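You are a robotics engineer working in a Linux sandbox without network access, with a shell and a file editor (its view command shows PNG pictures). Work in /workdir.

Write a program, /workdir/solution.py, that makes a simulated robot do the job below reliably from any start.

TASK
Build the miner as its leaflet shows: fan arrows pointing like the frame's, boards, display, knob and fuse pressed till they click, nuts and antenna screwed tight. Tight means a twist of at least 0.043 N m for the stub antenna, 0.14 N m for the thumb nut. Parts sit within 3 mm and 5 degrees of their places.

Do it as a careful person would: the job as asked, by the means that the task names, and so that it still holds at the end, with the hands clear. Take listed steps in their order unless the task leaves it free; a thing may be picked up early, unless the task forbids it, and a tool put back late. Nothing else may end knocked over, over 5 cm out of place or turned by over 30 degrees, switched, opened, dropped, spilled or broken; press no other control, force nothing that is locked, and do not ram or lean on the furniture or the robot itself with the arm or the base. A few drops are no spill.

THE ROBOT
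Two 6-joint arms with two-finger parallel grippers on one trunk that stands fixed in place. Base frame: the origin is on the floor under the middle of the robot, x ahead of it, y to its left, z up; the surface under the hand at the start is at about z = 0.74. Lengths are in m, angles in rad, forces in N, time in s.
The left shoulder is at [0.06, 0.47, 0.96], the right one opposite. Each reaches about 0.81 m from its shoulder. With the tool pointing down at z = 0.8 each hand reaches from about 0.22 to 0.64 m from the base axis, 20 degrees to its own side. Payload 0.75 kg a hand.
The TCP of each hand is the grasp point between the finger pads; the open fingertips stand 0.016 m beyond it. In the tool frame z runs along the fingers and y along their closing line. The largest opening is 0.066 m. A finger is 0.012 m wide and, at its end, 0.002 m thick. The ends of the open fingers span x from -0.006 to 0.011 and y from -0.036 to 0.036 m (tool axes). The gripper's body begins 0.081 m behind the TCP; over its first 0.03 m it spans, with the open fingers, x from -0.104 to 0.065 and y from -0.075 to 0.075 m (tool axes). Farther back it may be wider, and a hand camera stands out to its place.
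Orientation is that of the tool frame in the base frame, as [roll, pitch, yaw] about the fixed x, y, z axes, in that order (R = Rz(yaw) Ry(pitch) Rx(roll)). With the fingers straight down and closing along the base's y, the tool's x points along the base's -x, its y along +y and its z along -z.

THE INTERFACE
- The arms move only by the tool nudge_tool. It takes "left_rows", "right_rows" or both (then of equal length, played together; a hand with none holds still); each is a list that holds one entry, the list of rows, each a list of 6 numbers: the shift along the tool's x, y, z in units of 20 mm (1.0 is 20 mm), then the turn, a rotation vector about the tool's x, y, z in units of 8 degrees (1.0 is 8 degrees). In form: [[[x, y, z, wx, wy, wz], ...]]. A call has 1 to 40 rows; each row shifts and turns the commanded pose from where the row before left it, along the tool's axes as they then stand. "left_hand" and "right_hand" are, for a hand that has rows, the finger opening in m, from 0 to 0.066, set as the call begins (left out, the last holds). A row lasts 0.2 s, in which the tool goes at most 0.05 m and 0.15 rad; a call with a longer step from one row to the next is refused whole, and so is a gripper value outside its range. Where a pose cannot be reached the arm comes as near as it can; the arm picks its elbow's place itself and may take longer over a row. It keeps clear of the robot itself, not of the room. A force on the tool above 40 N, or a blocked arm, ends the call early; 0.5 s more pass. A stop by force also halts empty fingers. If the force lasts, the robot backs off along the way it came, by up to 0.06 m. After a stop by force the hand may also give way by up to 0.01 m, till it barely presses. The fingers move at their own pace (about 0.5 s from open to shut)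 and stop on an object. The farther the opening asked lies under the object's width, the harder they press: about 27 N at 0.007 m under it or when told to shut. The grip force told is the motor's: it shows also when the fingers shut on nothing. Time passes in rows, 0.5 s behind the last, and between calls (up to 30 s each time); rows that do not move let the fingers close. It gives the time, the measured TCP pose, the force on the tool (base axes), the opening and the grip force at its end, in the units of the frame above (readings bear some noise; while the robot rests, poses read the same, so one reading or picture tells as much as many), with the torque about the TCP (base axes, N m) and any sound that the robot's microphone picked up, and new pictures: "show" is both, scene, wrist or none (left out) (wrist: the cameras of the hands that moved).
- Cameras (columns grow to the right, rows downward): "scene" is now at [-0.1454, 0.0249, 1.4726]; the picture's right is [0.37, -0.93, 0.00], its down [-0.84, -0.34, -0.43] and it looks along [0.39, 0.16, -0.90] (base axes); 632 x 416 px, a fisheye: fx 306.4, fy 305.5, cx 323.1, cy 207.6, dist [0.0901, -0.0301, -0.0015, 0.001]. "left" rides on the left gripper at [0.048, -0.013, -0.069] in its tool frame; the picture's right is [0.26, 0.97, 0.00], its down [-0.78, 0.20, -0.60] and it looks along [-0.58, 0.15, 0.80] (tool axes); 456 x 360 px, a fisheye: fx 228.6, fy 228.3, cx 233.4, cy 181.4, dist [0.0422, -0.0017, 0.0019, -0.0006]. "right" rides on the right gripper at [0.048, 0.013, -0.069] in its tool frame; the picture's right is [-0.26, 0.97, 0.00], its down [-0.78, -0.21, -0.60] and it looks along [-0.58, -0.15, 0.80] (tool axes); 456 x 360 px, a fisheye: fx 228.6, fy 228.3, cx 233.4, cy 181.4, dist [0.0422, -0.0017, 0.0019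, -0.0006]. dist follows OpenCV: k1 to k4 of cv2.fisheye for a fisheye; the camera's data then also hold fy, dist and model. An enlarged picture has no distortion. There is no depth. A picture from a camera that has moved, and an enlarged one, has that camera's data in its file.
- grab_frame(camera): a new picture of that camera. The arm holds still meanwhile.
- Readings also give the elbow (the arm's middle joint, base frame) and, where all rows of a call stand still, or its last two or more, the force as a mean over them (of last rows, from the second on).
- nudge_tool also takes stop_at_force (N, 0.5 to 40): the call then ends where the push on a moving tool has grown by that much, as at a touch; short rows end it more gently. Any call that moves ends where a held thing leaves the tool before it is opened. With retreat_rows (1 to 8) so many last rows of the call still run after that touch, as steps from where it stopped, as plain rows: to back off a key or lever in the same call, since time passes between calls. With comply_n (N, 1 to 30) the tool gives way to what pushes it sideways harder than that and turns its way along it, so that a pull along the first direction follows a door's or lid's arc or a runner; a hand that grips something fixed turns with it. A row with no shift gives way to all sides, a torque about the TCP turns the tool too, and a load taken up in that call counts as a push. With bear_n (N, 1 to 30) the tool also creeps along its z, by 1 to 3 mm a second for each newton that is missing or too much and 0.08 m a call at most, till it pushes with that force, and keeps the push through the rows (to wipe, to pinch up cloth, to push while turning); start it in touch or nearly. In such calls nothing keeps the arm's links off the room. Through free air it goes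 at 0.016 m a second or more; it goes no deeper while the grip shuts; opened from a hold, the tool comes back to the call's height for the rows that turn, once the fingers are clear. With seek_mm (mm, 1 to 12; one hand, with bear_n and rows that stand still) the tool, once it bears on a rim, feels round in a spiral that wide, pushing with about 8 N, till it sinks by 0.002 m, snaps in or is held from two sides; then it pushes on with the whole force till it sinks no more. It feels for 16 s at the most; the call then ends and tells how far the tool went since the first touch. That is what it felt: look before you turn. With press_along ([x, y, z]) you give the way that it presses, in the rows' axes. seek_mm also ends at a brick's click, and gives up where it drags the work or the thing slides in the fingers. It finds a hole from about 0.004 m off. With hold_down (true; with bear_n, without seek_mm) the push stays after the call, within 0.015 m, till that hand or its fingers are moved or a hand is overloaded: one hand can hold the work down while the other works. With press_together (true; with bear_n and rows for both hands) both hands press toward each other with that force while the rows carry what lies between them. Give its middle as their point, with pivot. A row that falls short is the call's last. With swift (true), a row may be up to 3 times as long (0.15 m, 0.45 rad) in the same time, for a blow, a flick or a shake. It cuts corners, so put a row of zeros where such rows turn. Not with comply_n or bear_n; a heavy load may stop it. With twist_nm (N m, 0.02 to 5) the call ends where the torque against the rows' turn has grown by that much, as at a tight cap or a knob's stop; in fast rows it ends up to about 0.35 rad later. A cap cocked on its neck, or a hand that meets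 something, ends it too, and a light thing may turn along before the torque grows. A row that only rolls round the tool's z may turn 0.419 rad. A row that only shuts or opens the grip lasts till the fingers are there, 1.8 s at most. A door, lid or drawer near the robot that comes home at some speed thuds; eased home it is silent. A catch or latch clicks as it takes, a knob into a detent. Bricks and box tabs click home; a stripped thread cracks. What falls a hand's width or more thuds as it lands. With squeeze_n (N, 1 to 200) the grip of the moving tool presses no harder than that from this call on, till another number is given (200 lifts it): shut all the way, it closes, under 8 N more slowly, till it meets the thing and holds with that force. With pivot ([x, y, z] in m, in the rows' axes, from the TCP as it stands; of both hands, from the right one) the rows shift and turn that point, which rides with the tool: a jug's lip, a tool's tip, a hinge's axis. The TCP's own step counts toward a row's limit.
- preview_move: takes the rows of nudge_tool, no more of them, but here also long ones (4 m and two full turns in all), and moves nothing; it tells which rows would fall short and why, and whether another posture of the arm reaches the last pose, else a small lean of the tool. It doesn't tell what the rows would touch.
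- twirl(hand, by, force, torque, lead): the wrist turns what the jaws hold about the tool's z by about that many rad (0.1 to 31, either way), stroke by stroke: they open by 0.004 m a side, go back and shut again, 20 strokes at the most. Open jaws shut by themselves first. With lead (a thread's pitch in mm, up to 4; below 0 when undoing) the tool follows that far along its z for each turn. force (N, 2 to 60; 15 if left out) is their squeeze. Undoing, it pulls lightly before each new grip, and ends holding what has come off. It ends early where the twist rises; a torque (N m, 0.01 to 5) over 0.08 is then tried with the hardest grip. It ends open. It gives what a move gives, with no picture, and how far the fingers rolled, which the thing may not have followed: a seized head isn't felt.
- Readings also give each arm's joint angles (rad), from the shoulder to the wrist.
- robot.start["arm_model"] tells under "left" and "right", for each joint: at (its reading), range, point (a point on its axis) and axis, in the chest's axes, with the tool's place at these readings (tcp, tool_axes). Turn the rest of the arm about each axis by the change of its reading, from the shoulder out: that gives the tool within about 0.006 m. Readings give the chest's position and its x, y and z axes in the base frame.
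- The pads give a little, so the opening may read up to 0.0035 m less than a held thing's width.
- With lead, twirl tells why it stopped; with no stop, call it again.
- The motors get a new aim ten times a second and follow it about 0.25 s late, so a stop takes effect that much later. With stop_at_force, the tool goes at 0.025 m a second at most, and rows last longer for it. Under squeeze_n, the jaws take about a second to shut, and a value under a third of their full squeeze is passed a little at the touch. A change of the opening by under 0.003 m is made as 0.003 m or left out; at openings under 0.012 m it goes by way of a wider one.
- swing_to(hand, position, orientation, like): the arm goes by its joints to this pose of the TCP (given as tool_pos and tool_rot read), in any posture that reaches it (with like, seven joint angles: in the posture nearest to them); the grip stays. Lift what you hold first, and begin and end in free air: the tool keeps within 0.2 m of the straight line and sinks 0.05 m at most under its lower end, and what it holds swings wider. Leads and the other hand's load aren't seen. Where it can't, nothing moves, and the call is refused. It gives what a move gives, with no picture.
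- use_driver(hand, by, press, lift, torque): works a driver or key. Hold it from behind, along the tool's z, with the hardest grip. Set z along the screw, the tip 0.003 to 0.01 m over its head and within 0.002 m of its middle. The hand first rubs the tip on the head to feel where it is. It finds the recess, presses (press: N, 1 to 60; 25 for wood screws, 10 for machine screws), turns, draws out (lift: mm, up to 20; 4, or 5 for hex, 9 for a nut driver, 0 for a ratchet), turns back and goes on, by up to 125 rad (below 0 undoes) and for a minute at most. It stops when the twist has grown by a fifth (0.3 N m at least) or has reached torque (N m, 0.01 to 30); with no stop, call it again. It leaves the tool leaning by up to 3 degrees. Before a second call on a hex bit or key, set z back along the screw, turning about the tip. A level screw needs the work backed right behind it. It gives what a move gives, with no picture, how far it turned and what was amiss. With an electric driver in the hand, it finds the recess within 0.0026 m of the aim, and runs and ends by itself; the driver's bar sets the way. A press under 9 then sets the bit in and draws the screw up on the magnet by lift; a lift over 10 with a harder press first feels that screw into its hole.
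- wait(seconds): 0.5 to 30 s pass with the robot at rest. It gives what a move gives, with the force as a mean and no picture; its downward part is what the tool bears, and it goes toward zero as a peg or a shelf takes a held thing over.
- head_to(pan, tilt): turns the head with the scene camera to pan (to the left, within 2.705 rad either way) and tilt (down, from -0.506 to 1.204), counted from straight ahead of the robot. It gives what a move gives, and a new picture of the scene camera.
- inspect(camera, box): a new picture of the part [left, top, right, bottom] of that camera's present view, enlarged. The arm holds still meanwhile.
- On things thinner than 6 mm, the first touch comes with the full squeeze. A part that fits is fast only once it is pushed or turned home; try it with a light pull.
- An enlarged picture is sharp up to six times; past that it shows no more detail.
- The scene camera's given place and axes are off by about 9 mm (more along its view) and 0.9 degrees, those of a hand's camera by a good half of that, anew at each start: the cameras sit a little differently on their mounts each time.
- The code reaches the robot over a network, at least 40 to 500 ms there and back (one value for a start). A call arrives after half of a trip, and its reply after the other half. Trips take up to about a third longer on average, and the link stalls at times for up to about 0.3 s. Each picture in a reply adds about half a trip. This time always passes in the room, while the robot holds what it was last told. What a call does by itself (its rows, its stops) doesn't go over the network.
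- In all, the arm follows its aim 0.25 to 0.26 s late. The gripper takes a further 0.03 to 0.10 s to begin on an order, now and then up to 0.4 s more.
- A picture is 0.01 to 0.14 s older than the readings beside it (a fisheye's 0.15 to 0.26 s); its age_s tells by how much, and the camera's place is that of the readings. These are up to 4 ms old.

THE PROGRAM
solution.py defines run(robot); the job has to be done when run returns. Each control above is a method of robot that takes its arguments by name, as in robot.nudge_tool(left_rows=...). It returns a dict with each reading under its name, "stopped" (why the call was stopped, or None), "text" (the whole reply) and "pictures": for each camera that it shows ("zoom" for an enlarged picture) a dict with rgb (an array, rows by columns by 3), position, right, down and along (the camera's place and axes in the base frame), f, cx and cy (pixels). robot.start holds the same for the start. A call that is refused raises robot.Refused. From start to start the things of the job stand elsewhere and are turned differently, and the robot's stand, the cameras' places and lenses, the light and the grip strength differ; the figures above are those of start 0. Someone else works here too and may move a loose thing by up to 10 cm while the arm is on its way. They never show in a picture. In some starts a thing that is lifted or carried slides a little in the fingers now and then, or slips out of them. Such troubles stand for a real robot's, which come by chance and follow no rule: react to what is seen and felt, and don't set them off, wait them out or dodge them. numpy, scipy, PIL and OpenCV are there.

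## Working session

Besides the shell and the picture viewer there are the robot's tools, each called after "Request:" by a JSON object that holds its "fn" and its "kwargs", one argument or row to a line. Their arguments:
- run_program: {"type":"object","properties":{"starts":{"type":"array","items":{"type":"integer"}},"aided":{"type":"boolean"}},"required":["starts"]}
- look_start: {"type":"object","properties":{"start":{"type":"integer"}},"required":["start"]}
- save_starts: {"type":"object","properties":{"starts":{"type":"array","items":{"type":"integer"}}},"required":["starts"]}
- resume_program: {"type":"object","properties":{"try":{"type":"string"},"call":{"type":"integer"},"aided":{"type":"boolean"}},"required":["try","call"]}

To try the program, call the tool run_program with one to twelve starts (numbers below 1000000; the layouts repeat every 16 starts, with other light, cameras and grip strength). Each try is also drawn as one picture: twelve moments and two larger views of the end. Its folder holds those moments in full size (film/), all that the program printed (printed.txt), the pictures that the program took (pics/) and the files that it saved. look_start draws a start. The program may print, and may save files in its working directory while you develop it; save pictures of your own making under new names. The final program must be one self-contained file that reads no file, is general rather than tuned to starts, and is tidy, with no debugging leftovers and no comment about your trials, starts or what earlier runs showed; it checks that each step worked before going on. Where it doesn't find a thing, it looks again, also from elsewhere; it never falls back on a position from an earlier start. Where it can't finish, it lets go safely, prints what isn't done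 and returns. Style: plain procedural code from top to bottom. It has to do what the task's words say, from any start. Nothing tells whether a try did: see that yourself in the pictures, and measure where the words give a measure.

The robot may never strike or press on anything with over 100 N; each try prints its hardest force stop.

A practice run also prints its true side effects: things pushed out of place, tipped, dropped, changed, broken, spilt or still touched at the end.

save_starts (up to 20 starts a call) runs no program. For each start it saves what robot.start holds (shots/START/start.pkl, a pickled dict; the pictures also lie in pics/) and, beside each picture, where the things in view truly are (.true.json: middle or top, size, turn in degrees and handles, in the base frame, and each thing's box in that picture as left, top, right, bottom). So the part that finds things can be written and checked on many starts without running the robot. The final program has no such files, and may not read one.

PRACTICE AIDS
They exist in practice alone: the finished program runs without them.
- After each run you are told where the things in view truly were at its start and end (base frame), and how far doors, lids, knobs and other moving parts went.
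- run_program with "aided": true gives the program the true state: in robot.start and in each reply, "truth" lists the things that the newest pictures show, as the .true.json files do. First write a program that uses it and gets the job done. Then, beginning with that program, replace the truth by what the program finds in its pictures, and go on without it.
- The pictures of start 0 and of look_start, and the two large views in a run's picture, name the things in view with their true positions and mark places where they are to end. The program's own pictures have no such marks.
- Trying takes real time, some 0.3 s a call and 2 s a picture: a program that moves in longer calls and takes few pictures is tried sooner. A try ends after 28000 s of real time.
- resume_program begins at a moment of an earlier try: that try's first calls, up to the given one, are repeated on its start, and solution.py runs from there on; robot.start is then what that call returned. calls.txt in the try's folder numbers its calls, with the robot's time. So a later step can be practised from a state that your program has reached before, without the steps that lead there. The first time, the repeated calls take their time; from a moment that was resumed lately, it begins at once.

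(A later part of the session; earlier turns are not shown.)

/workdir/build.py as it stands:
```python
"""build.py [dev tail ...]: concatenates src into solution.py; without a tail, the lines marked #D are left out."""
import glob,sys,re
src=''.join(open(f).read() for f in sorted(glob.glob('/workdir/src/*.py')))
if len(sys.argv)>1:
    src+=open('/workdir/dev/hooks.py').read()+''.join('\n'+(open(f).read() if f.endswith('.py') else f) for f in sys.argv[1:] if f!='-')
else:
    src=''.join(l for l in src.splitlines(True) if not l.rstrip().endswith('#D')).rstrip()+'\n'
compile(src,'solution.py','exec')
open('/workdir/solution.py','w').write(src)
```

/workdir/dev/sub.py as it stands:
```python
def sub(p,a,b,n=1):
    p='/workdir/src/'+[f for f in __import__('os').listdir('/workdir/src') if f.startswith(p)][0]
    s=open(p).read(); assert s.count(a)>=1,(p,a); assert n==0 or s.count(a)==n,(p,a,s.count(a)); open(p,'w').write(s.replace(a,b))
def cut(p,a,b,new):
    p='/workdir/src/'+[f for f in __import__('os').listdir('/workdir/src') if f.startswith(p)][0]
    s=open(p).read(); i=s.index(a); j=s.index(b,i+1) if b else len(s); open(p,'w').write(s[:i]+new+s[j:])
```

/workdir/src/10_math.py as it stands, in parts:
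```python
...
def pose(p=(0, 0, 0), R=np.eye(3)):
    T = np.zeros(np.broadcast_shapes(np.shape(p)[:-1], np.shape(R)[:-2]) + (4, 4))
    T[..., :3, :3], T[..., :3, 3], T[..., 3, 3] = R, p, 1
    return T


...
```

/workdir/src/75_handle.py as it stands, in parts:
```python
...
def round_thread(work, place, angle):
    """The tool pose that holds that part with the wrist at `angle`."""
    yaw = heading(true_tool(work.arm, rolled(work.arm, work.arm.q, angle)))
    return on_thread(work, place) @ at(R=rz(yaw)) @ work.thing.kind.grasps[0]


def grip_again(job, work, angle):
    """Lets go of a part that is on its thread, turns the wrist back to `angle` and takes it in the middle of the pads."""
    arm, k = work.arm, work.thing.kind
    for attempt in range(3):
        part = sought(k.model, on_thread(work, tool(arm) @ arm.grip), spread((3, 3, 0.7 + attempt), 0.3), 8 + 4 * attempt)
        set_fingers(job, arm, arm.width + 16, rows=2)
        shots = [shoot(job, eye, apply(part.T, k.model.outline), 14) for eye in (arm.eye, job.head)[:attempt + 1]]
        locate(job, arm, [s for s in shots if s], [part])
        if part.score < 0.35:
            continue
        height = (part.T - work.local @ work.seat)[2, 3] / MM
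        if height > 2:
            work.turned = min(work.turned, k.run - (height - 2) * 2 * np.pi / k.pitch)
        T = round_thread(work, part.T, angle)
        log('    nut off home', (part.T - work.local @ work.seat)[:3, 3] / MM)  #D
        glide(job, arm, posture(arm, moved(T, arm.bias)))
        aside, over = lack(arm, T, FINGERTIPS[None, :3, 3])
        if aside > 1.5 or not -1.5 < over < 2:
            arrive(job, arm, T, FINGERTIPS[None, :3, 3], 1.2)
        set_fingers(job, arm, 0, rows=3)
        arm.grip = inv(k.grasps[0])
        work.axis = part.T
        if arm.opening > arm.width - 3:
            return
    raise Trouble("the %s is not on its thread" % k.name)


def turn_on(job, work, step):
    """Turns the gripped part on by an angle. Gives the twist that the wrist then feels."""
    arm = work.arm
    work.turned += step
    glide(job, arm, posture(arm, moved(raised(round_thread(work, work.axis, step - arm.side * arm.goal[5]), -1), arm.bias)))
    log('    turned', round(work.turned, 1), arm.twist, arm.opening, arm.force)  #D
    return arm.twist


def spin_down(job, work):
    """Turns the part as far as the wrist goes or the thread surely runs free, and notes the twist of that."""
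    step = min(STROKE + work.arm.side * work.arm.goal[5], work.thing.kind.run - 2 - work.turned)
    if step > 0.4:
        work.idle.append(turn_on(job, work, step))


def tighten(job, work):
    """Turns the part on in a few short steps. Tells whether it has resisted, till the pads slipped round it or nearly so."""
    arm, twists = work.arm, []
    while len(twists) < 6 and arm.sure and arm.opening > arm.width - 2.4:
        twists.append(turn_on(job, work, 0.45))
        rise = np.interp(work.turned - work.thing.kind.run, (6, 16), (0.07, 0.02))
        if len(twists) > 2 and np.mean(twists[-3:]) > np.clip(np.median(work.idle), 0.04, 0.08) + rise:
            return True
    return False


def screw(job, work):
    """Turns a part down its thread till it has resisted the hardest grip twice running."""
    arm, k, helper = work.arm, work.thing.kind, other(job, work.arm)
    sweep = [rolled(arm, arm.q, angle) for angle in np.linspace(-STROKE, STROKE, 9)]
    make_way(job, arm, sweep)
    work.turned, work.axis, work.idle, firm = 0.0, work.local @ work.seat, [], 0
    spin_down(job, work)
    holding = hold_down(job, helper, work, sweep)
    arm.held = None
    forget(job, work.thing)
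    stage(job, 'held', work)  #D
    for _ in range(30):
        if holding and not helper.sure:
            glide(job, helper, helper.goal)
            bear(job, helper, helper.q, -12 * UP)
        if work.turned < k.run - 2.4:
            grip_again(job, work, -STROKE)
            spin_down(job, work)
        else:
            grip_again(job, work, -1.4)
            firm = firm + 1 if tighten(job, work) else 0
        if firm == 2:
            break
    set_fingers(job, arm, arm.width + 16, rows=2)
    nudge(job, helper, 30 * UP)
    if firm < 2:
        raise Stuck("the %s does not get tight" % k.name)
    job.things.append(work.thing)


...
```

```bash
cd /workdir; cat > /tmp/e.py <<'EOF'
exec(open('dev/sub.py').read())
sub('75','''def turn_on(job, work, step):
    """Turns the gripped part on by an angle. Gives''','''def turn_on(job, work, place, step):
    """Turns the gripped part on by an angle, about the upright through `place`. Gives''')
sub('75','round_thread(work, work.axis, step','round_thread(work, place, step')
sub('75','turn_on(job, work, step))','turn_on(job, work, work.local @ work.seat, step))')
sub('75','''def tighten(job, work):''','''def tighten(job, work, place):''')
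sub('75','turn_on(job, work, 0.45)','turn_on(job, work, place, 0.45)')
sub('75','''        work.axis = part.T
        if arm.opening > arm.width - 3:
            return
''','''        if arm.opening > arm.width - 3:
            return part.T
''')
sub('75','''turns the wrist back to `angle` and takes it in the middle of the pads."""''','''turns the wrist back to `angle` and takes it again. Gives its pose."""''')
sub('75','work.turned, work.axis, work.idle, firm = 0.0, work.local @ work.seat, [], 0','work.turned, work.idle, firm = 0.0, [0.05], 0')
sub('75','''            grip_again(job, work, -1.4)
            firm = firm + 1 if tighten(job, work) else 0
''','''            firm = firm + 1 if tighten(job, work, grip_again(job, work, -1.4)) else 0
''')
EOF
python3 /tmp/e.py; cat src/65_plan.py src/60_sight.py src/70_start.py; cat dev/ev.sh
```

```text
# ---------------------------------------------------------------- keeping clear

STAND = model([box(DARK, -300, 185, -700, 700, 700, 835)])
LINK = model([box(DARK, -30, 330, -32, 32, -32, 32)])
FAR = 50 * MM


@lru_cache(None)
def hand_dots(side, opening):
    """Points on a hand, and the extra room that each of them needs."""
    solids = hand_model(side, opening).solids
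    tips, rest = dotted(model(solids[:12]), 5), dotted(model(solids[12:]), 18)
    return np.vstack([tips, rest]), np.r_[np.clip(-0.08 * tips[:, 2], 0, 4 * MM), np.full(len(rest), 7 * MM)]


def distances(points, obstacles):
    """How far each point is from the nearest obstacle, up to FAR."""
    flat = points.reshape(-1, 3)
    nearest = np.full(len(flat), FAR)
    for m, T in obstacles:
        corners = apply(T, m.outline)
        i = np.flatnonzero(((flat > corners.min(0) - FAR) & (flat < corners.max(0) + FAR)).all(1))
        local = apply(inv(T), flat[i])
        for centre, half in zip(m.centres, m.halves) if len(i) else ():
            d = np.abs(local - centre) - half
            nearest[i] = np.minimum(nearest[i], norm(np.maximum(d, 0)) + np.minimum(d.max(1), 0))
    return nearest.reshape(points.shape[:-1])


def arm_bodies(arm, q):
    elbow, wrist, _ = linkage(arm.side, q)
    d, T = wrist - elbow, true_tool(arm, q)
    bodies = [(hand_model(arm.side, round(arm.opening)), T),
              (LINK, pose(elbow, rz(np.arctan2(d[1], d[0])) @ ry(-np.arcsin(d[2] / FOREARM))))]
    return bodies + ([(arm.held.model, T @ arm.grip)] if arm.held else [])


def known_things(job, skip=()):
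    return [(t.model, t.T) for t in job.things if t.state != "held" and not any(t is s for s in skip)]


def obstacles(job, skip=()):
    return [(STAND, pose())] + job.scenery + known_things(job, skip)


def hand_room(arm, T, opening, things):
    """The room that is left round the hand at each of the tool poses T."""
    dots, extra = hand_dots(arm.side, round(opening))
    points = carried(T, dots)
    return (np.minimum(distances(points, things), points[..., 2] - TABLE) - extra).min(-1)


def room_between(arm, q, opening, bodies):
    """The room, scaled to compare with other rooms, that an arm in each of the postures q leaves to the other arm's bodies."""
    elbow, wrist, _ = linkage(arm.side, q)
    dots, extra = hand_dots(arm.side, round(opening))
    hand = (distances(carried(true_tool(arm, q), dots[::3]), bodies) - extra[::3]).min(-1)
    return np.minimum(3 * (hand - 25 * MM), 10 * (distances(np.linspace(elbow, wrist, 7, axis=-2), bodies).min(-1) - 37 * MM))


def arm_room(job, arm, q, opening=None, busy=()):
    """The room round the hand, its load and the forearm in each of the postures q; the other arm may also go to `busy`."""
    T, things, second = true_tool(arm, q), obstacles(job), other(job, arm)
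    neighbour = [body for p in (second.q, *busy) for body in arm_bodies(second, p)]
    elbow, wrist, _ = linkage(arm.side, q)
    opening = arm.opening if opening is None else opening
    room = [hand_room(arm, T, opening, things), room_between(arm, q, opening, neighbour),
            10 * (distances(np.linspace(elbow, wrist, 7, axis=-2), things).min(-1) - 37 * MM)]
    if arm.held:
        points = carried(T @ arm.grip, arm.held.kind.dots)
        room.append(np.minimum(distances(points, things + neighbour), points[..., 2] - TABLE).min(-1))
    return np.min(room, axis=0)


def route(arm, goal, rise, lift, pace):
    """Postures from the arm's present one to `goal`, in an arc that raises the tool by `rise` and the shoulder by `lift`."""
    t = np.linspace(0, 1, 200)[:, None]
    across = np.clip((t - 0.15) / 0.7, 0, 1) if rise or lift else t
    path = arm.goal + (3 - 2 * across) * across ** 2 * (goal - arm.goal)
    arc = np.sin(np.minimum(4 * np.minimum(t, 1 - t), 1) * np.pi / 2)
    higher = path + wrap(posture(arm, shifted(true_tool(arm, path), rise * MM * arc * UP)) - path)
    path = np.clip(higher, np.minimum(path, LOWEST_JOINTS + 0.06), np.maximum(path, HIGHEST_JOINTS - 0.06))
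    path[:, 1:2] -= lift * arc
    T = tool_at(arm.side, path)
    steps = gap(T[:-1], T[1:])
    rows = np.r_[0, np.cumsum(np.maximum(norm(steps[:, :3]) / 0.025, norm(steps[:, 3:]) / 0.08) / pace + 1e-9)]
    marks = eased(int(rows[-1]) + 2) * rows[-1]
    return np.array([np.interp(marks, rows, joint) for joint in path.T]).T


def make_way(job, arm, postures):
    """Parks the other arm if it stands near any of these postures."""
    second = other(job, arm)
    if room_between(arm, np.array(postures), 66, arm_bodies(second, second.q)).min() < 20 * MM:
        travel(job, second, PARKED)


def travel(job, arm, goal, pace=1.4, **options):
    """Goes to a posture through free air."""
    if not arm.sure:
        glide(job, arm, arm.goal)
    if np.abs(goal - arm.goal).max() < 1e-3 and not options:
        return None
    opening = max(arm.opening, options.get("opening", 0))
    wanted = min(20 * MM, arm_room(job, arm, np.array([arm.goal, goal]), opening).min() - 2 * MM)
    tried = []
    for rise, lift in ((0, 0), (35, 0), (0, 0.12), (70, 0), (40, 0.15), (110, 0), (0, 0.3), (80, 0.2), (40, 0.4), (120, 0.35)):
        path = route(arm, goal, rise, lift, pace)
        tried.append((arm_room(job, arm, np.r_[path, (path[1:] + path[:-1]) / 2], opening).min(), path))
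        if tried[-1][0] >= wanted:
            return follow(job, arm, path, **options)
    neighbour = other(job, arm)
    if np.abs(neighbour.goal - PARKED).max() < 0.05 or job.yielding:
        room, path = max(tried, key=lambda t: t[0])
        if room < min(wanted - 2 * MM, 8 * MM):
            raise Trouble("there is no free way for the %s arm" % arm.name)
        return follow(job, arm, path, **options)
    job.yielding = True
    try:
        travel(job, neighbour, PARKED)
    finally:
        job.yielding = False
    return travel(job, arm, goal, pace, **options)


PARKED = np.array([-0.4, -0.41, 1.86, 0.0, 1.7, -0.4])


# ---------------------------------------------------------------- places to look from

def viewpoints(job, arm, target, ranges):
    """Free postures in which the hand's camera sees `target` past the fingers, and the camera's places."""
    yaw, lean, aside, away = (a.ravel() for a in np.meshgrid(
        np.arange(0, 360, 20) * DEG, np.arange(-45, 31, 15) * DEG, np.array([-20, 0, 20]) * DEG, ranges))
    R = pointing_down(yaw, lean) @ rx(aside)
    camera = moved(arm.eye.mount, arm.eye.error)[:3, 3]
    T = pose(target - (R @ (camera + away[:, None] * unit(np.array([-0.3, 0.08 * arm.side, 0.95])))[..., None])[..., 0], R)
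    q = posture(arm, T)
    good = (leeway(arm, q) > 0.03) & (T[:, 0, 3] > 0.22) & (T[:, 2, 3] > TABLE + 0.04)
    return q[good], carried(T[good], camera[None])[:, 0]


def watch(job, arm, points, busy, slope=30, ranges=(0.17, 0.22, 0.28, 0.36)):
    """Brings a hand's camera to where it looks down on some points, while the other arm works in the postures `busy`."""
    target, second = points.mean(0), other(job, arm)
    postures, places = viewpoints(job, arm, target, ranges)
    d, behind = unit(places - target), unit((eye_pose(job.head)[:3, 3] - target) * (1, 1, 0))
    cost = (((np.arcsin(d[:, 2]) - slope * DEG) / (15 * DEG)) ** 2 + 1.5 * (d @ behind) ** 2 + 10 * norm(places - target)
            + 0.3 * norm(postures - arm.goal))
    order = np.argsort(cost)[:250]
    sight = unit(places[order, None] - points)[:, :, None] * np.geomspace(8 * MM, 0.16, 12)[:, None] + points[:, None]
    blocked = (distances(sight, obstacles(job) + arm_bodies(second, busy[0])) < 0).any(-1).mean(-1)
    order = order[np.argsort(cost[order] + 4 * blocked)]
    for k in range(0, len(order), 25):
        free = order[k:k + 25][arm_room(job, arm, postures[order[k:k + 25]], busy=busy) > 22 * MM]
        if len(free):
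            log('  watch', d[free[0]], norm(places[free[0]] - target), cost[free[0]])  #D
            return travel(job, arm, postures[free[0]], calm=True)
    return travel(job, arm, PARKED)


def park(job):
    for arm in sorted(job.arms, key=lambda a: -tool(a)[2, 3]):
        travel(job, arm, PARKED, **({} if arm.held else {"opening": 66}))


# ---------------------------------------------------------------- taking pictures

def make_eye(name, picture, arm=None, reply=None):
    """A camera. `mount` is where it is said to sit, on its hand or in the room, and `error` what that is off by."""
    mount = camera_pose(picture) if arm is None else inv(read_pose(reply, name)) @ camera_pose(picture)
    lens = {key: picture[key] for key in ("f", "fy", "cx", "cy", "dist")}
    return Record(name=name, arm=arm, mount=mount, error=np.zeros(6), size=np.array(picture["rgb"].shape[1::-1]), **lens)


def eye_pose(eye, q=None, mount=None):
    T = moved(eye.mount if mount is None else mount, eye.error)
    return T if eye.arm is None else true_tool(eye.arm, eye.arm.q if q is None else q) @ T


def wide_pixels(eye, T, points):
    c = apply(inv(T), points)
    off = norm(c[..., :2]) + 1e-9
    angle = np.arctan2(off, c[..., 2])
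    bent = angle * (1 + sum(k * angle ** (2 * n + 2) for n, k in enumerate(eye.dist)))
    return (eye.cx, eye.cy) + c[..., :2] * (bent / off)[..., None] * (eye.f, eye.fy)


def shoot(job, eye, points, margin=10):
    """An enlarged picture of these points with `margin` millimetres round them, or None if they are out of view."""
    T = eye_pose(eye)
    uv = wide_pixels(eye, T, np.atleast_2d(points))
    half = np.ptp(uv, axis=0).max() / 2 + margin * MM * eye.f / norm(points - T[:3, 3]).mean()
    half = np.clip(half, eye.size[0] / 12, 0.4 * eye.size[1])
    centre = (uv.min(0) + uv.max(0)) / 2
    if (centre < 0).any() or (centre > eye.size).any():
        return None
    centre = np.clip(centre, half, eye.size - half)
    area = np.round(np.r_[centre - half, centre + half]).astype(int).tolist()
    picture = call(job, "inspect", camera=eye.name, box=area)["pictures"]["zoom"]
    q = None if eye.arm is None else eye.arm.q.copy()
    mount = eye.mount if eye.arm is None else inv(tool_at(eye.arm.side, q)) @ camera_pose(picture)
    shot = make_shot(picture, eye_pose(eye, q, mount))
    shot.eye, shot.q, shot.mount = eye, q, mount
    return shot


def panorama(job):
    """The head's view of the whole table, put together from enlarged pictures."""
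    cell = np.array([(x, y, 0) for x in (-0.15, 0.15) for y in (-0.17, 0.17)])
    tiles = [shoot(job, job.head, cell + (x, y, TABLE), 20) for y in (0.5, 0.17, -0.17, -0.5) for x in (0.68, 0.37)]
    f = np.median([tile.f for tile in tiles])
    low = np.min([-tile.centre * f / tile.f for tile in tiles], axis=0)
    size = (np.max([(tile.size - 1 - tile.centre) * f / tile.f for tile in tiles], axis=0) - low).astype(int)
    rgb = np.zeros((size[1], size[0], 3), np.uint8)
    for tile in tiles:
        warp = np.c_[np.eye(2) * f / tile.f, -tile.centre * f / tile.f - low]
        cv2.warpAffine(tile.rgb, warp, size.tolist(), rgb, cv2.INTER_LINEAR, cv2.BORDER_TRANSPARENT)
    return make_shot(dict(rgb=rgb, f=f, cx=-low[0], cy=-low[1]), tiles[0].T)


def hands(job):
    """Both hands as (model, pose) pairs."""
    return [(hand_model(arm.side, round(arm.opening)), tool(arm)) for arm in job.arms]


# ---------------------------------------------------------------- calibration

ARM_DOUBT = np.r_[[6 * MM] * 3, [0.5 * DEG] * 3, [2.2 * DEG] * 6]
EYE_DOUBT = np.r_[[7 * MM] * 3, [0.7 * DEG] * 3]


def record_sighting(job, shot, found, mark):
    """Keeps a fit of landmark number `mark`, or of the hand's own fingers if that is None."""
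    jitter = lever(found.T[:3, 3] - shot.T[:3, 3])
    cov = (np.linalg.inv(found.info + np.linalg.inv(spread(30, 20))) + spread(0.12, 0.12)
           + jitter @ spread(0.1, 0.02) @ jitter.T)
    job.sightings.append(Record(eye=shot.eye, q=shot.q, mount=shot.mount, seen=inv(shot.T) @ found.T, mark=mark,
                                weight=np.linalg.cholesky(np.linalg.inv(cov)).T))


def set_calibration(job, x):
    job.calibration = x
    for k, arm in enumerate(job.arms):
        pivot = pose(shoulder(arm.side))
        arm.base, arm.offsets = moved(pivot, x[12 * k:12 * k + 6]) @ inv(pivot), x[12 * k + 6:12 * k + 12]
    for k, eye in enumerate(job.eyes):
        eye.error = x[24 + 6 * k:30 + 6 * k]


def landmark(job, mark):
    x, y, yaw = job.calibration[42 + 3 * mark:45 + 3 * mark]
    return pose((x, y, TABLE), rz(yaw))


def add_landmark(job, T):
    job.calibration = np.r_[job.calibration, T[:2, 3], heading(T)]
    return (len(job.calibration) - 45) // 3


def misfits(job, x):
    set_calibration(job, x)
    seen = np.array([eye_pose(s.eye, s.q, s.mount) @ s.seen for s in job.sightings])
    known = np.array([true_tool(s.eye.arm, s.q) if s.mark is None else landmark(job, s.mark) for s in job.sightings])
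    return (np.array([s.weight for s in job.sightings]) @ gap(known, seen)[..., None])[..., 0]


def calibrate(job):
    """Finds the errors of arms and cameras that bring all sightings into agreement."""
    x = job.calibration
    firm = np.r_[1 / ARM_DOUBT, 1 / ARM_DOUBT, np.tile(1 / EYE_DOUBT, 3), np.full(len(x) - 42, 0.01)] ** 2
    for softness in (1e6, 400, 30, 12):
        r = misfits(job, x)
        J = np.array([(misfits(job, x + 1e-6 * d) - r).ravel() / 1e-6 for d in np.eye(len(x))])
        w = np.repeat(1 / (1 + (r ** 2).sum(1) / softness), 6)
        x = x - np.linalg.solve((J * w) @ J.T + np.diag(firm), (J * w) @ r.ravel() + firm * x)
    return norm(misfits(job, x))


# ---------------------------------------------------------------- getting ready

def new_job(robot):
    job = Record(robot=robot, things=[], scenery=[], sightings=[], clicks=0, doubt=4, yielding=False, surveyed=False)
    job.arms = [Record(name=name, side=side, held=None, grasp=0, bias=np.zeros(6))
                for name, side in (("left", 1), ("right", -1))]
    take_readings(job, robot.start)
    for arm in job.arms:
        arm.eye = make_eye(arm.name, robot.start["pictures"][arm.name], arm, robot.start)
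    for arm in sorted(job.arms, key=lambda a: -a.side * tool_at(a.side, a.q)[1, 3]):
        lose_aim(arm)
        glide(job, arm, PARKED)
    job.head = make_eye("scene", call(job, "head_to", pan=0.0, tilt=0.9)["pictures"]["scene"])
    job.eyes = [arm.eye for arm in job.arms] + [job.head]
    set_calibration(job, np.zeros(42))
    return job


def sight_fingers(job, arm):
    """Finds how the hand's camera sits by looking at the fingers."""
    for opening in (66, 36):
        set_fingers(job, arm, opening)
        m, T = model(finger_solids(arm.opening)), tool(arm)
        shot = shoot(job, arm.eye, apply(T, np.array([[0, -44, 0], [0, 44, 0]]) * MM))
        tries = [fit(m, moved(T, np.r_[shift * T[:3, 2], 0, 0, 0]), spread(7, 1.2), shot, 16) for shift in (0, -6 * MM, 6 * MM)]
        found = max(tries, key=lambda f: f.score)
        log(arm.name, 'fingers', mmdeg(gap(pose(), inv(T) @ found.T)), [round(f.score, 2) for f in tries]); show('fing', shot, [(m, found.T)])  #D
        if found.score > 0.3:
            record_sighting(job, shot, found, None)
    set_fingers(job, arm, 66, rows=1)


def sight_frame(job, eye, slack):
    """Takes a picture of the frame and keeps the fit for the calibration. Gives its pose in the camera's axes, or None."""
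    T = landmark(job, job.mark)
    shot = shoot(job, eye, apply(T, FRAME.outline), slack / 2)
    if shot is None:
        return None
    turns = (0, -3 * DEG, 3 * DEG) if slack > 12 else (0,)
    found = max((fit(FRAME, T @ at(R=rz(a)), spread(slack / 2, slack / 8), shot, slack, veils=hands(job)) for a in turns),
                key=lambda f: f.score)
    log(eye.name, 'frame', mmdeg(gap(T, found.T)), round(found.score, 2), found.count); show('frame', shot, [(FRAME, found.T)])  #D
    if found.score < 0.45 or found.count < 200:
        return None
    record_sighting(job, shot, found, job.mark)
    r = calibrate(job)
    log('   misfit', r[-1].round(1), r.max().round(1))  #D
    return inv(shot.T) @ found.T


def learn_arm(job, arm, count):
    """Looks at the frame from postures that differ as much as they can. Tells whether it was seen from most of them."""
    postures, _ = viewpoints(job, arm, landmark(job, job.mark)[:3, 3] + 0.04 * UP, (0.22, 0.28, 0.35))
    postures = postures[:: len(postures) // 300 + 1]
    postures = postures[arm_room(job, arm, postures) > 28 * MM]
    weights = np.array([2, 2, 1.5, 1.5, 1.5, 1])
    chosen = [postures[norm((postures - np.median(postures, axis=0)) * weights).argmin()]]
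    while len(chosen) < count:
        chosen.append(postures[np.min([norm((postures - q) * weights) for q in chosen], axis=0).argmax()])
    known, sightings = sum(s.eye is arm.eye and s.mark is not None for s in job.sightings), 0
    for q in chosen[:1] + sorted(chosen[1:], key=lambda q: q[5]):
        travel(job, arm, q, calm=True)
        sightings += sight_frame(job, arm.eye, (34, 20, 14, 8)[min(min(known, 1) + sightings, 3)]) is not None
    travel(job, arm, PARKED)
    return sightings >= count / 2


def learn_errors(job, frame, views):
    """Takes the frame, where it now stands, as a landmark for calibrating arms and cameras."""
    park(job)
    job.mark, earlier = add_landmark(job, frame.T), list(job.sightings)
    before = sight_frame(job, job.head, 12)
    after = sight_frame(job, job.head, 12) if before is not None and all(learn_arm(job, arm, views) for arm in job.arms) else None
    if after is None or norm(gap(before, after) / np.r_[2 * MM, 2 * MM, 12 * MM, [1.5 * DEG] * 3]) > 1.5:
        job.sightings = earlier
        calibrate(job)
        raise Trouble("the frame has not stayed where it was seen")
    frame.T = landmark(job, job.mark)
#!/bin/bash
# ev.sh RUN: one line of events per start
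for d in /workdir/runs/$1*; do echo "== $(basename $d) L$(( ${d##*start} % 16 )) $(tail -1 $d/log.txt | cut -c1-6) fitted $(grep -c FITTED $d/log.txt) pokes $(grep -c poked $d/log.txt)"
grep -E "TROUBLE|ERROR|DRAW|REFUSED|gone|stopped|thud|crack|STUCK|HAND" $d/log.txt | sed -E 's/ +/ /g; s/; the commanded pose.*//; s/line [0-9]+, in //g' | cut -c1-${2:-190}; done
```

```bash
cd /workdir
python3 build.py "run = guarded(run)"; python3 -c "import solution"
```

```text
(no output)
```

Request:
{"fn": "run_program", "kwargs": {
  "starts": [52,53,54,55,56,58]
}}

```text
start 52: the program ran to its end; ended at 2008 s after 1046 calls; force stops 0; side effects: none; picture: runs/067_start52/film.png
truly, at the start (base frame, m): miner frame middle [0.545, 0.097, 0.786], turned -88.0 degrees; case fan middle [0.404, 0.469, 0.77], turned -7.0 degrees; case fan middle [0.563, 0.462, 0.77], turned -144.0 degrees; fan guard middle [0.504, 0.294, 0.78], turned -101.0 degrees; fan guard middle [0.532, 0.289, 0.78], turned -101.0 degrees; copper bus bar middle [0.447, 0.128, 0.744], turned 145.0 degrees; copper bus bar middle [0.37, -0.043, 0.744], turned 14.0 degrees; side panel middle [0.559, 0.283, 0.784], turned -101.0 degrees; side panel middle [0.587, 0.278, 0.784], turned -101.0 degrees; top deck middle [0.536, -0.123, 0.766], turned 44.0 degrees; hash board middle [0.296, 0.268, 0.78], turned -112.0 degrees; hash board middle [0.329, 0.254, 0.78], turned -112.0 degrees; hash board middle [0.363, 0.241, 0.78], turned -112.0 degrees; thumb nut middle [0.627, -0.337, 0.746], turned 89.0 degrees; thumb nut middle [0.309, 0.109, 0.746], turned 22.0 degrees; control board middle [0.458, -0.272, 0.751], turned 72.0 degrees
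truly, at the end (base frame, m): miner frame middle [0.284, 0.057, 0.786], turned 72.0 degrees; case fan middle [0.305, 0.121, 0.784], turned 72.0 degrees; case fan middle [0.263, -0.006, 0.784], turned 72.0 degrees; fan guard middle [0.309, 0.134, 0.789], turned 162.0 degrees; fan guard middle [0.259, -0.02, 0.789], turned -18.0 degrees; copper bus bar middle [0.293, 0.086, 0.819], turned -108.0 degrees; copper bus bar middle [0.275, 0.028, 0.819], turned -108.0 degrees; side panel middle [0.246, 0.07, 0.785], turned 72.0 degrees; side panel middle [0.322, 0.045, 0.785], turned 72.0 degrees; top deck middle [0.284, 0.058, 0.838], turned 72.0 degrees; hash board middle [0.287, 0.056, 0.786], turned 72.0 degrees; hash board middle [0.267, 0.063, 0.786], turned 72.0 degrees; hash board middle [0.308, 0.049, 0.786], turned 72.0 degrees; thumb nut middle [0.298, -0.021, 0.833], turned 36.0 degrees; thumb nut middle [0.27, 0.136, 0.833], turned -86.0 degrees; control board middle [0.297, 0.047, 0.842], turned 72.0 degrees

start 53: the program ran to its end; ended at 1293 s after 589 calls; force stops 0; side effects: none; picture: runs/067_start53/film.png
truly, at the start (base frame, m): miner frame middle [0.491, -0.066, 0.786], turned -83.0 degrees; case fan middle [0.326, 0.345, 0.77], turned 48.0 degrees; case fan middle [0.672, 0.205, 0.77], turned 98.0 degrees; fan guard middle [0.486, 0.195, 0.78], turned -92.0 degrees; fan guard middle [0.514, 0.194, 0.78], turned -92.0 degrees; copper bus bar middle [0.727, -0.369, 0.744], turned -134.0 degrees; copper bus bar middle [0.612, -0.078, 0.744], turned 17.0 degrees; side panel middle [0.542, 0.193, 0.784], turned -92.0 degrees; side panel middle [0.57, 0.192, 0.784], turned -92.0 degrees; top deck middle [0.486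, -0.228, 0.763], turned 7.0 degrees; hash board middle [0.312, 0.201, 0.78], turned -120.0 degrees; hash board middle [0.343, 0.183, 0.78], turned -120.0 degrees; hash board middle [0.374, 0.165, 0.78], turned -120.0 degrees; thumb nut middle [0.601, 0.014, 0.746], turned -155.0 degrees; thumb nut middle [0.649, -0.38, 0.746], turned 143.0 degrees; control board middle [0.255, -0.426, 0.758], turned 151.0 degrees
truly, at the end (base frame, m): miner frame middle [0.282, -0.004, 0.786], turned 73.0 degrees; case fan middle [0.302, 0.06, 0.784], turned 73.0 degrees; case fan middle [0.262, -0.067, 0.784], turned 73.0 degrees; fan guard middle [0.306, 0.074, 0.789], turned 163.0 degrees; fan guard middle [0.258, -0.08, 0.789], turned -17.0 degrees; copper bus bar middle [0.754, -0.341, 0.744], turned -27.0 degrees; copper bus bar middle [0.291, 0.025, 0.819], turned -107.0 degrees; side panel middle [0.535, 0.195, 0.784], turned -91.0 degrees; side panel middle [0.563, 0.194, 0.784], turned -91.0 degrees; top deck middle [0.486, -0.228, 0.763], turned 7.0 degrees; hash board middle [0.286, -0.005, 0.786], turned 72.0 degrees; hash board middle [0.265, 0.002, 0.786], turned 72.0 degrees; hash board middle [0.307, -0.011, 0.786], turned 72.0 degrees; thumb nut middle [0.601, 0.014, 0.746], turned -155.0 degrees; thumb nut middle [0.649, -0.38, 0.746], turned 143.0 degrees; control board middle [0.255, -0.426, 0.758], turned 151.0 degrees
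<run_path>.Stuck: no hand can take the bus bar to its place

start 54: the program ran to its end; ended at 2116 s after 1088 calls; force stops 0; side effects: none; picture: runs/067_start54/film.png
truly, at the start (base frame, m): miner frame middle [0.421, 0.12, 0.786], turned 52.0 degrees; case fan middle [0.361, 0.546, 0.77], turned -33.0 degrees; case fan middle [0.28, 0.375, 0.77], turned 102.0 degrees; fan guard middle [0.418, 0.367, 0.78], turned -88.0 degrees; fan guard middle [0.446, 0.368, 0.78], turned -88.0 degrees; copper bus bar middle [0.282, 0.074, 0.744], turned -117.0 degrees; copper bus bar middle [0.535, -0.236, 0.744], turned -162.0 degrees; side panel middle [0.473, 0.369, 0.784], turned -88.0 degrees; side panel middle [0.501, 0.37, 0.784], turned -88.0 degrees; top deck middle [0.391, -0.12, 0.766], turned 87.0 degrees; hash board middle [0.212, 0.229, 0.78], turned -96.0 degrees; hash board middle [0.247, 0.226, 0.78], turned -96.0 degrees; hash board middle [0.283, 0.222, 0.78], turned -96.0 degrees; thumb nut middle [0.384, -0.338, 0.746], turned -147.0 degrees; thumb nut middle [0.497, -0.343, 0.746], turned 92.0 degrees; control board middle [0.553, -0.304, 0.748], turned 71.0 degrees
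truly, at the end (base frame, m): miner frame middle [0.238, 0.018, 0.786], turned 80.0 degrees; case fan middle [0.249, 0.083, 0.784], turned 80.0 degrees; case fan middle [0.226, -0.048, 0.784], turned 80.0 degrees; fan guard middle [0.252, 0.097, 0.789], turned 170.0 degrees; fan guard middle [0.224, -0.062, 0.789], turned -10.0 degrees; copper bus bar middle [0.243, 0.047, 0.819], turned -100.0 degrees; copper bus bar middle [0.232, -0.012, 0.819], turned 80.0 degrees; side panel middle [0.199, 0.024, 0.785], turned 80.0 degrees; side panel middle [0.277, 0.011, 0.785], turned 80.0 degrees; top deck middle [0.238, 0.017, 0.838], turned 80.0 degrees; hash board middle [0.22, 0.021, 0.786], turned 80.0 degrees; hash board middle [0.263, 0.013, 0.786], turned 80.0 degrees; hash board middle [0.241, 0.017, 0.786], turned 80.0 degrees; thumb nut middle [0.212, 0.093, 0.833], turned -134.0 degrees; thumb nut middle [0.263, -0.058, 0.833], turned 0.0 degrees; control board middle [0.252, 0.008, 0.842], turned 80.0 degrees

start 55: the program ran to its end; ended at 1233 s after 549 calls; force stops 0; side effects: none; picture: runs/067_start55/film.png
truly, at the start (base frame, m): miner frame middle [0.509, 0.061, 0.786], turned -78.0 degrees; case fan middle [0.316, 0.42, 0.77], turned -42.0 degrees; case fan middle [0.406, 0.507, 0.77], turned 30.0 degrees; fan guard middle [0.446, 0.312, 0.78], turned -104.0 degrees; fan guard middle [0.473, 0.305, 0.78], turned -104.0 degrees; copper bus bar middle [0.414, 0.018, 0.744], turned 1.0 degrees; copper bus bar middle [0.403, -0.427, 0.744], turned -75.0 degrees; side panel middle [0.5, 0.298, 0.784], turned -104.0 degrees; side panel middle [0.527, 0.291, 0.784], turned -104.0 degrees; top deck middle [0.483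, -0.195, 0.766], turned -98.0 degrees; hash board middle [0.253, 0.207, 0.78], turned -87.0 degrees; hash board middle [0.289, 0.209, 0.78], turned -87.0 degrees; hash board middle [0.325, 0.211, 0.78], turned -87.0 degrees; thumb nut middle [0.353, 0.115, 0.746], turned 177.0 degrees; control board middle [0.368, 0.043, 0.748], turned 101.0 degrees; speed knob middle [0.574, -0.134, 0.747], turned 172.0 degrees
truly, at the end (base frame, m): miner frame middle [0.277, -0.003, 0.786], turned 75.0 degrees; case fan middle [0.294, 0.061, 0.784], turned 75.0 degrees; case fan middle [0.26, -0.067, 0.784], turned 75.0 degrees; fan guard middle [0.298, 0.074, 0.789], turned 165.0 degrees; fan guard middle [0.256, -0.081, 0.789], turned -15.0 degrees; copper bus bar middle [0.414, 0.018, 0.744], turned 1.0 degrees; copper bus bar middle [0.403, -0.427, 0.744], turned -75.0 degrees; side panel middle [0.495, 0.3, 0.784], turned -104.0 degrees; side panel middle [0.522, 0.293, 0.784], turned -104.0 degrees; top deck middle [0.296, -0.455, 0.754], turned -60.0 degrees; hash board middle [0.281, -0.004, 0.786], turned 75.0 degrees; hash board middle [0.26, 0.001, 0.786], turned 75.0 degrees; hash board middle [0.322, 0.213, 0.78], turned -86.0 degrees; thumb nut middle [0.532, -0.389, 0.746], turned -6.0 degrees; thumb nut middle [0.353, 0.115, 0.746], turned 177.0 degrees; control board middle [0.272, -0.186, 0.748], turned 179.0 degrees
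<run_path>.Stuck: a hash board is not to be found

start 56: the program ran to its end; ended at 1148 s after 580 calls; force stops 0; side effects: none; picture: runs/067_start56/film.png
truly, at the start (base frame, m): miner frame middle [0.415, 0.0, 0.786], turned -90.0 degrees; case fan middle [0.374, 0.339, 0.77], turned -18.0 degrees; case fan middle [0.672, 0.359, 0.77], turned -86.0 degrees; fan guard middle [0.462, 0.257, 0.78], turned -81.0 degrees; fan guard middle [0.489, 0.261, 0.78], turned -81.0 degrees; copper bus bar middle [0.314, -0.068, 0.744], turned 87.0 degrees; copper bus bar middle [0.372, -0.22, 0.744], turned -52.0 degrees; side panel middle [0.517, 0.266, 0.784], turned -81.0 degrees; side panel middle [0.545, 0.27, 0.784], turned -81.0 degrees; top deck middle [0.693, -0.262, 0.761], turned 29.0 degrees; hash board middle [0.259, 0.162, 0.78], turned -89.0 degrees; hash board middle [0.295, 0.162, 0.78], turned -89.0 degrees; hash board middle [0.331, 0.163, 0.78], turned -89.0 degrees; thumb nut middle [0.53, -0.327, 0.746], turned -166.0 degrees; control board middle [0.511, -0.023, 0.748], turned -13.0 degrees; display module middle [0.584, -0.414, 0.744], turned 59.0 degrees
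truly, at the end (base frame, m): miner frame middle [0.293, 0.031, 0.786], turned -3.0 degrees; case fan middle [0.36, 0.028, 0.784], turned -3.0 degrees; case fan middle [0.227, 0.034, 0.784], turned -2.0 degrees; fan guard middle [0.213, 0.035, 0.789], turned 87.0 degrees; fan guard middle [0.374, 0.027, 0.789], turned -93.0 degrees; copper bus bar middle [0.314, -0.068, 0.744], turned 87.0 degrees; copper bus bar middle [0.372, -0.22, 0.744], turned -52.0 degrees; side panel middle [0.508, 0.267, 0.784], turned -81.0 degrees; side panel middle [0.536, 0.271, 0.784], turned -81.0 degrees; top deck middle [0.45, -0.117, 0.754], turned 150.0 degrees; hash board middle [0.293, 0.028, 0.786], turned -3.0 degrees; hash board middle [0.292, 0.164, 0.78], turned -88.0 degrees; hash board middle [0.294, 0.05, 0.786], turned -3.0 degrees; thumb nut middle [0.499, 0.094, 0.746], turned 157.0 degrees; thumb nut middle [0.53, -0.327, 0.746], turned -166.0 degrees; control board middle [0.511, -0.023, 0.748], turned -13.0 degrees
<run_path>.Stuck: a hash board is not to be found

start 58: the program ran to its end; ended at 1839 s after 987 calls; force stops 0; side effects: none; picture: runs/067_start58/film.png
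truly, at the start (base frame, m): miner frame middle [0.418, 0.038, 0.786], turned -157.0 degrees; case fan middle [0.413, 0.396, 0.77], turned 73.0 degrees; case fan middle [0.517, 0.47, 0.77], turned -53.0 degrees; fan guard middle [0.444, 0.266, 0.78], turned -95.0 degrees; fan guard middle [0.472, 0.264, 0.78], turned -95.0 degrees; copper bus bar middle [0.532, -0.063, 0.744], turned 97.0 degrees; copper bus bar middle [0.265, -0.38, 0.744], turned 164.0 degrees; side panel middle [0.5, 0.262, 0.784], turned -95.0 degrees; side panel middle [0.528, 0.259, 0.784], turned -95.0 degrees; top deck middle [0.425, -0.276, 0.761], turned -100.0 degrees; hash board middle [0.293, 0.265, 0.78], turned -97.0 degrees; hash board middle [0.329, 0.26, 0.78], turned -97.0 degrees; hash board middle [0.365, 0.256, 0.78], turned -97.0 degrees; thumb nut middle [0.547, 0.113, 0.746], turned 85.0 degrees; thumb nut middle [0.418, -0.101, 0.746], turned 98.0 degrees; control board middle [0.3, -0.476, 0.748], turned 93.0 degrees
truly, at the end (base frame, m): miner frame middle [0.271, 0.039, 0.786], turned 88.0 degrees; case fan middle [0.269, -0.027, 0.784], turned 88.0 degrees; case fan middle [0.273, 0.106, 0.784], turned 88.0 degrees; fan guard middle [0.273, 0.12, 0.789], turned 178.0 degrees; fan guard middle [0.268, -0.042, 0.789], turned -2.0 degrees; copper bus bar middle [0.27, 0.01, 0.819], turned 88.0 degrees; side panel middle [0.231, 0.04, 0.785], turned 88.0 degrees; side panel middle [0.31, 0.038, 0.785], turned 88.0 degrees; top deck middle [0.271, 0.039, 0.838], turned 89.0 degrees; hash board middle [0.274, 0.039, 0.786], turned 88.0 degrees; hash board middle [0.252, 0.04, 0.786], turned 88.0 degrees; hash board middle [0.296, 0.039, 0.786], turned 88.0 degrees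; thumb nut middle [0.235, 0.111, 0.833], turned 6.0 degrees; thumb nut middle [0.306, -0.032, 0.833], turned 60.0 degrees; control board middle [0.286, 0.033, 0.842], turned 89.0 degrees; display module middle [0.609, -0.28, 0.744], turned -86.0 degrees
<run_path>.Stuck: the display is not where it was
```

```bash
cd /workdir; dev/ev.sh 067
```

```text
== 067_start52 L4 [1410] fitted 19 pokes 19
== 067_start53 L5 [ 798] fitted 9 pokes 12
[ 419] TROUBLE the fan guard does not sit right
[ 729] TROUBLE the fingers missed the bus bar
[ 739] gone bus bar 0.19429800815409695
[ 741] TROUBLE no hand can take the bus bar to its place
[ 752] TROUBLE no hand can take the bus bar to its place
[ 764] TROUBLE no hand can take the bus bar to its place
[ 776] TROUBLE no hand can take the bus bar to its place
[ 787] TROUBLE no hand can take the bus bar to its place
[ 798] TROUBLE no hand can take the bus bar to its place
[ 798] ERROR persevere < run < run :: <run_path>.Stuck: no hand can take the bus bar to its place
== 067_start54 L6 [1345] fitted 18 pokes 24
[ 208] DRAW board rack [11.3 0. 0. ] [66.77 68.39 64.36 64.39 60.39]
[1023] TROUBLE the deck is not where it was
== 067_start55 L7 [ 708] fitted 6 pokes 6
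[ 494] call 362 nudge_tool stopped in row 7 (left hand): the held thing left the tool
[ 494] TROUBLE the hash board has slipped from the left hand
[ 566] TROUBLE a hash board is not to be found
[ 594] TROUBLE a hash board is not to be found
[ 623] TROUBLE a hash board is not to be found
[ 652] TROUBLE a hash board is not to be found
[ 680] TROUBLE a hash board is not to be found
[ 708] TROUBLE a hash board is not to be found
[ 708] ERROR persevere < run < run :: <run_path>.Stuck: a hash board is not to be found
== 067_start56 L8 [ 715] fitted 6 pokes 9
[ 464] call 348 nudge_tool stopped in row 5 (left hand): the held thing left the tool
[ 464] TROUBLE the hash board has slipped from the left hand
[ 581] TROUBLE a hash board is not to be found
[ 609] TROUBLE a hash board is not to be found
[ 636] TROUBLE a hash board is not to be found
[ 662] TROUBLE a hash board is not to be found
[ 686] TROUBLE a hash board is not to be found
[ 715] TROUBLE a hash board is not to be found
[ 715] ERROR persevere < run < run :: <run_path>.Stuck: a hash board is not to be found
== 067_start58 L10 [1196] fitted 15 pokes 17
[1079] TROUBLE the display is not where it was
[1098] TROUBLE the display is not where it was
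[1117] TROUBLE the display is not where it was
[1137] TROUBLE the display is not where it was
[1158] TROUBLE the display is not where it was
[1177] TROUBLE the display is not where it was
[1196] TROUBLE the display is not where it was
[1196] ERROR persevere < run < run :: <run_path>.Stuck: the display is not where it was
```

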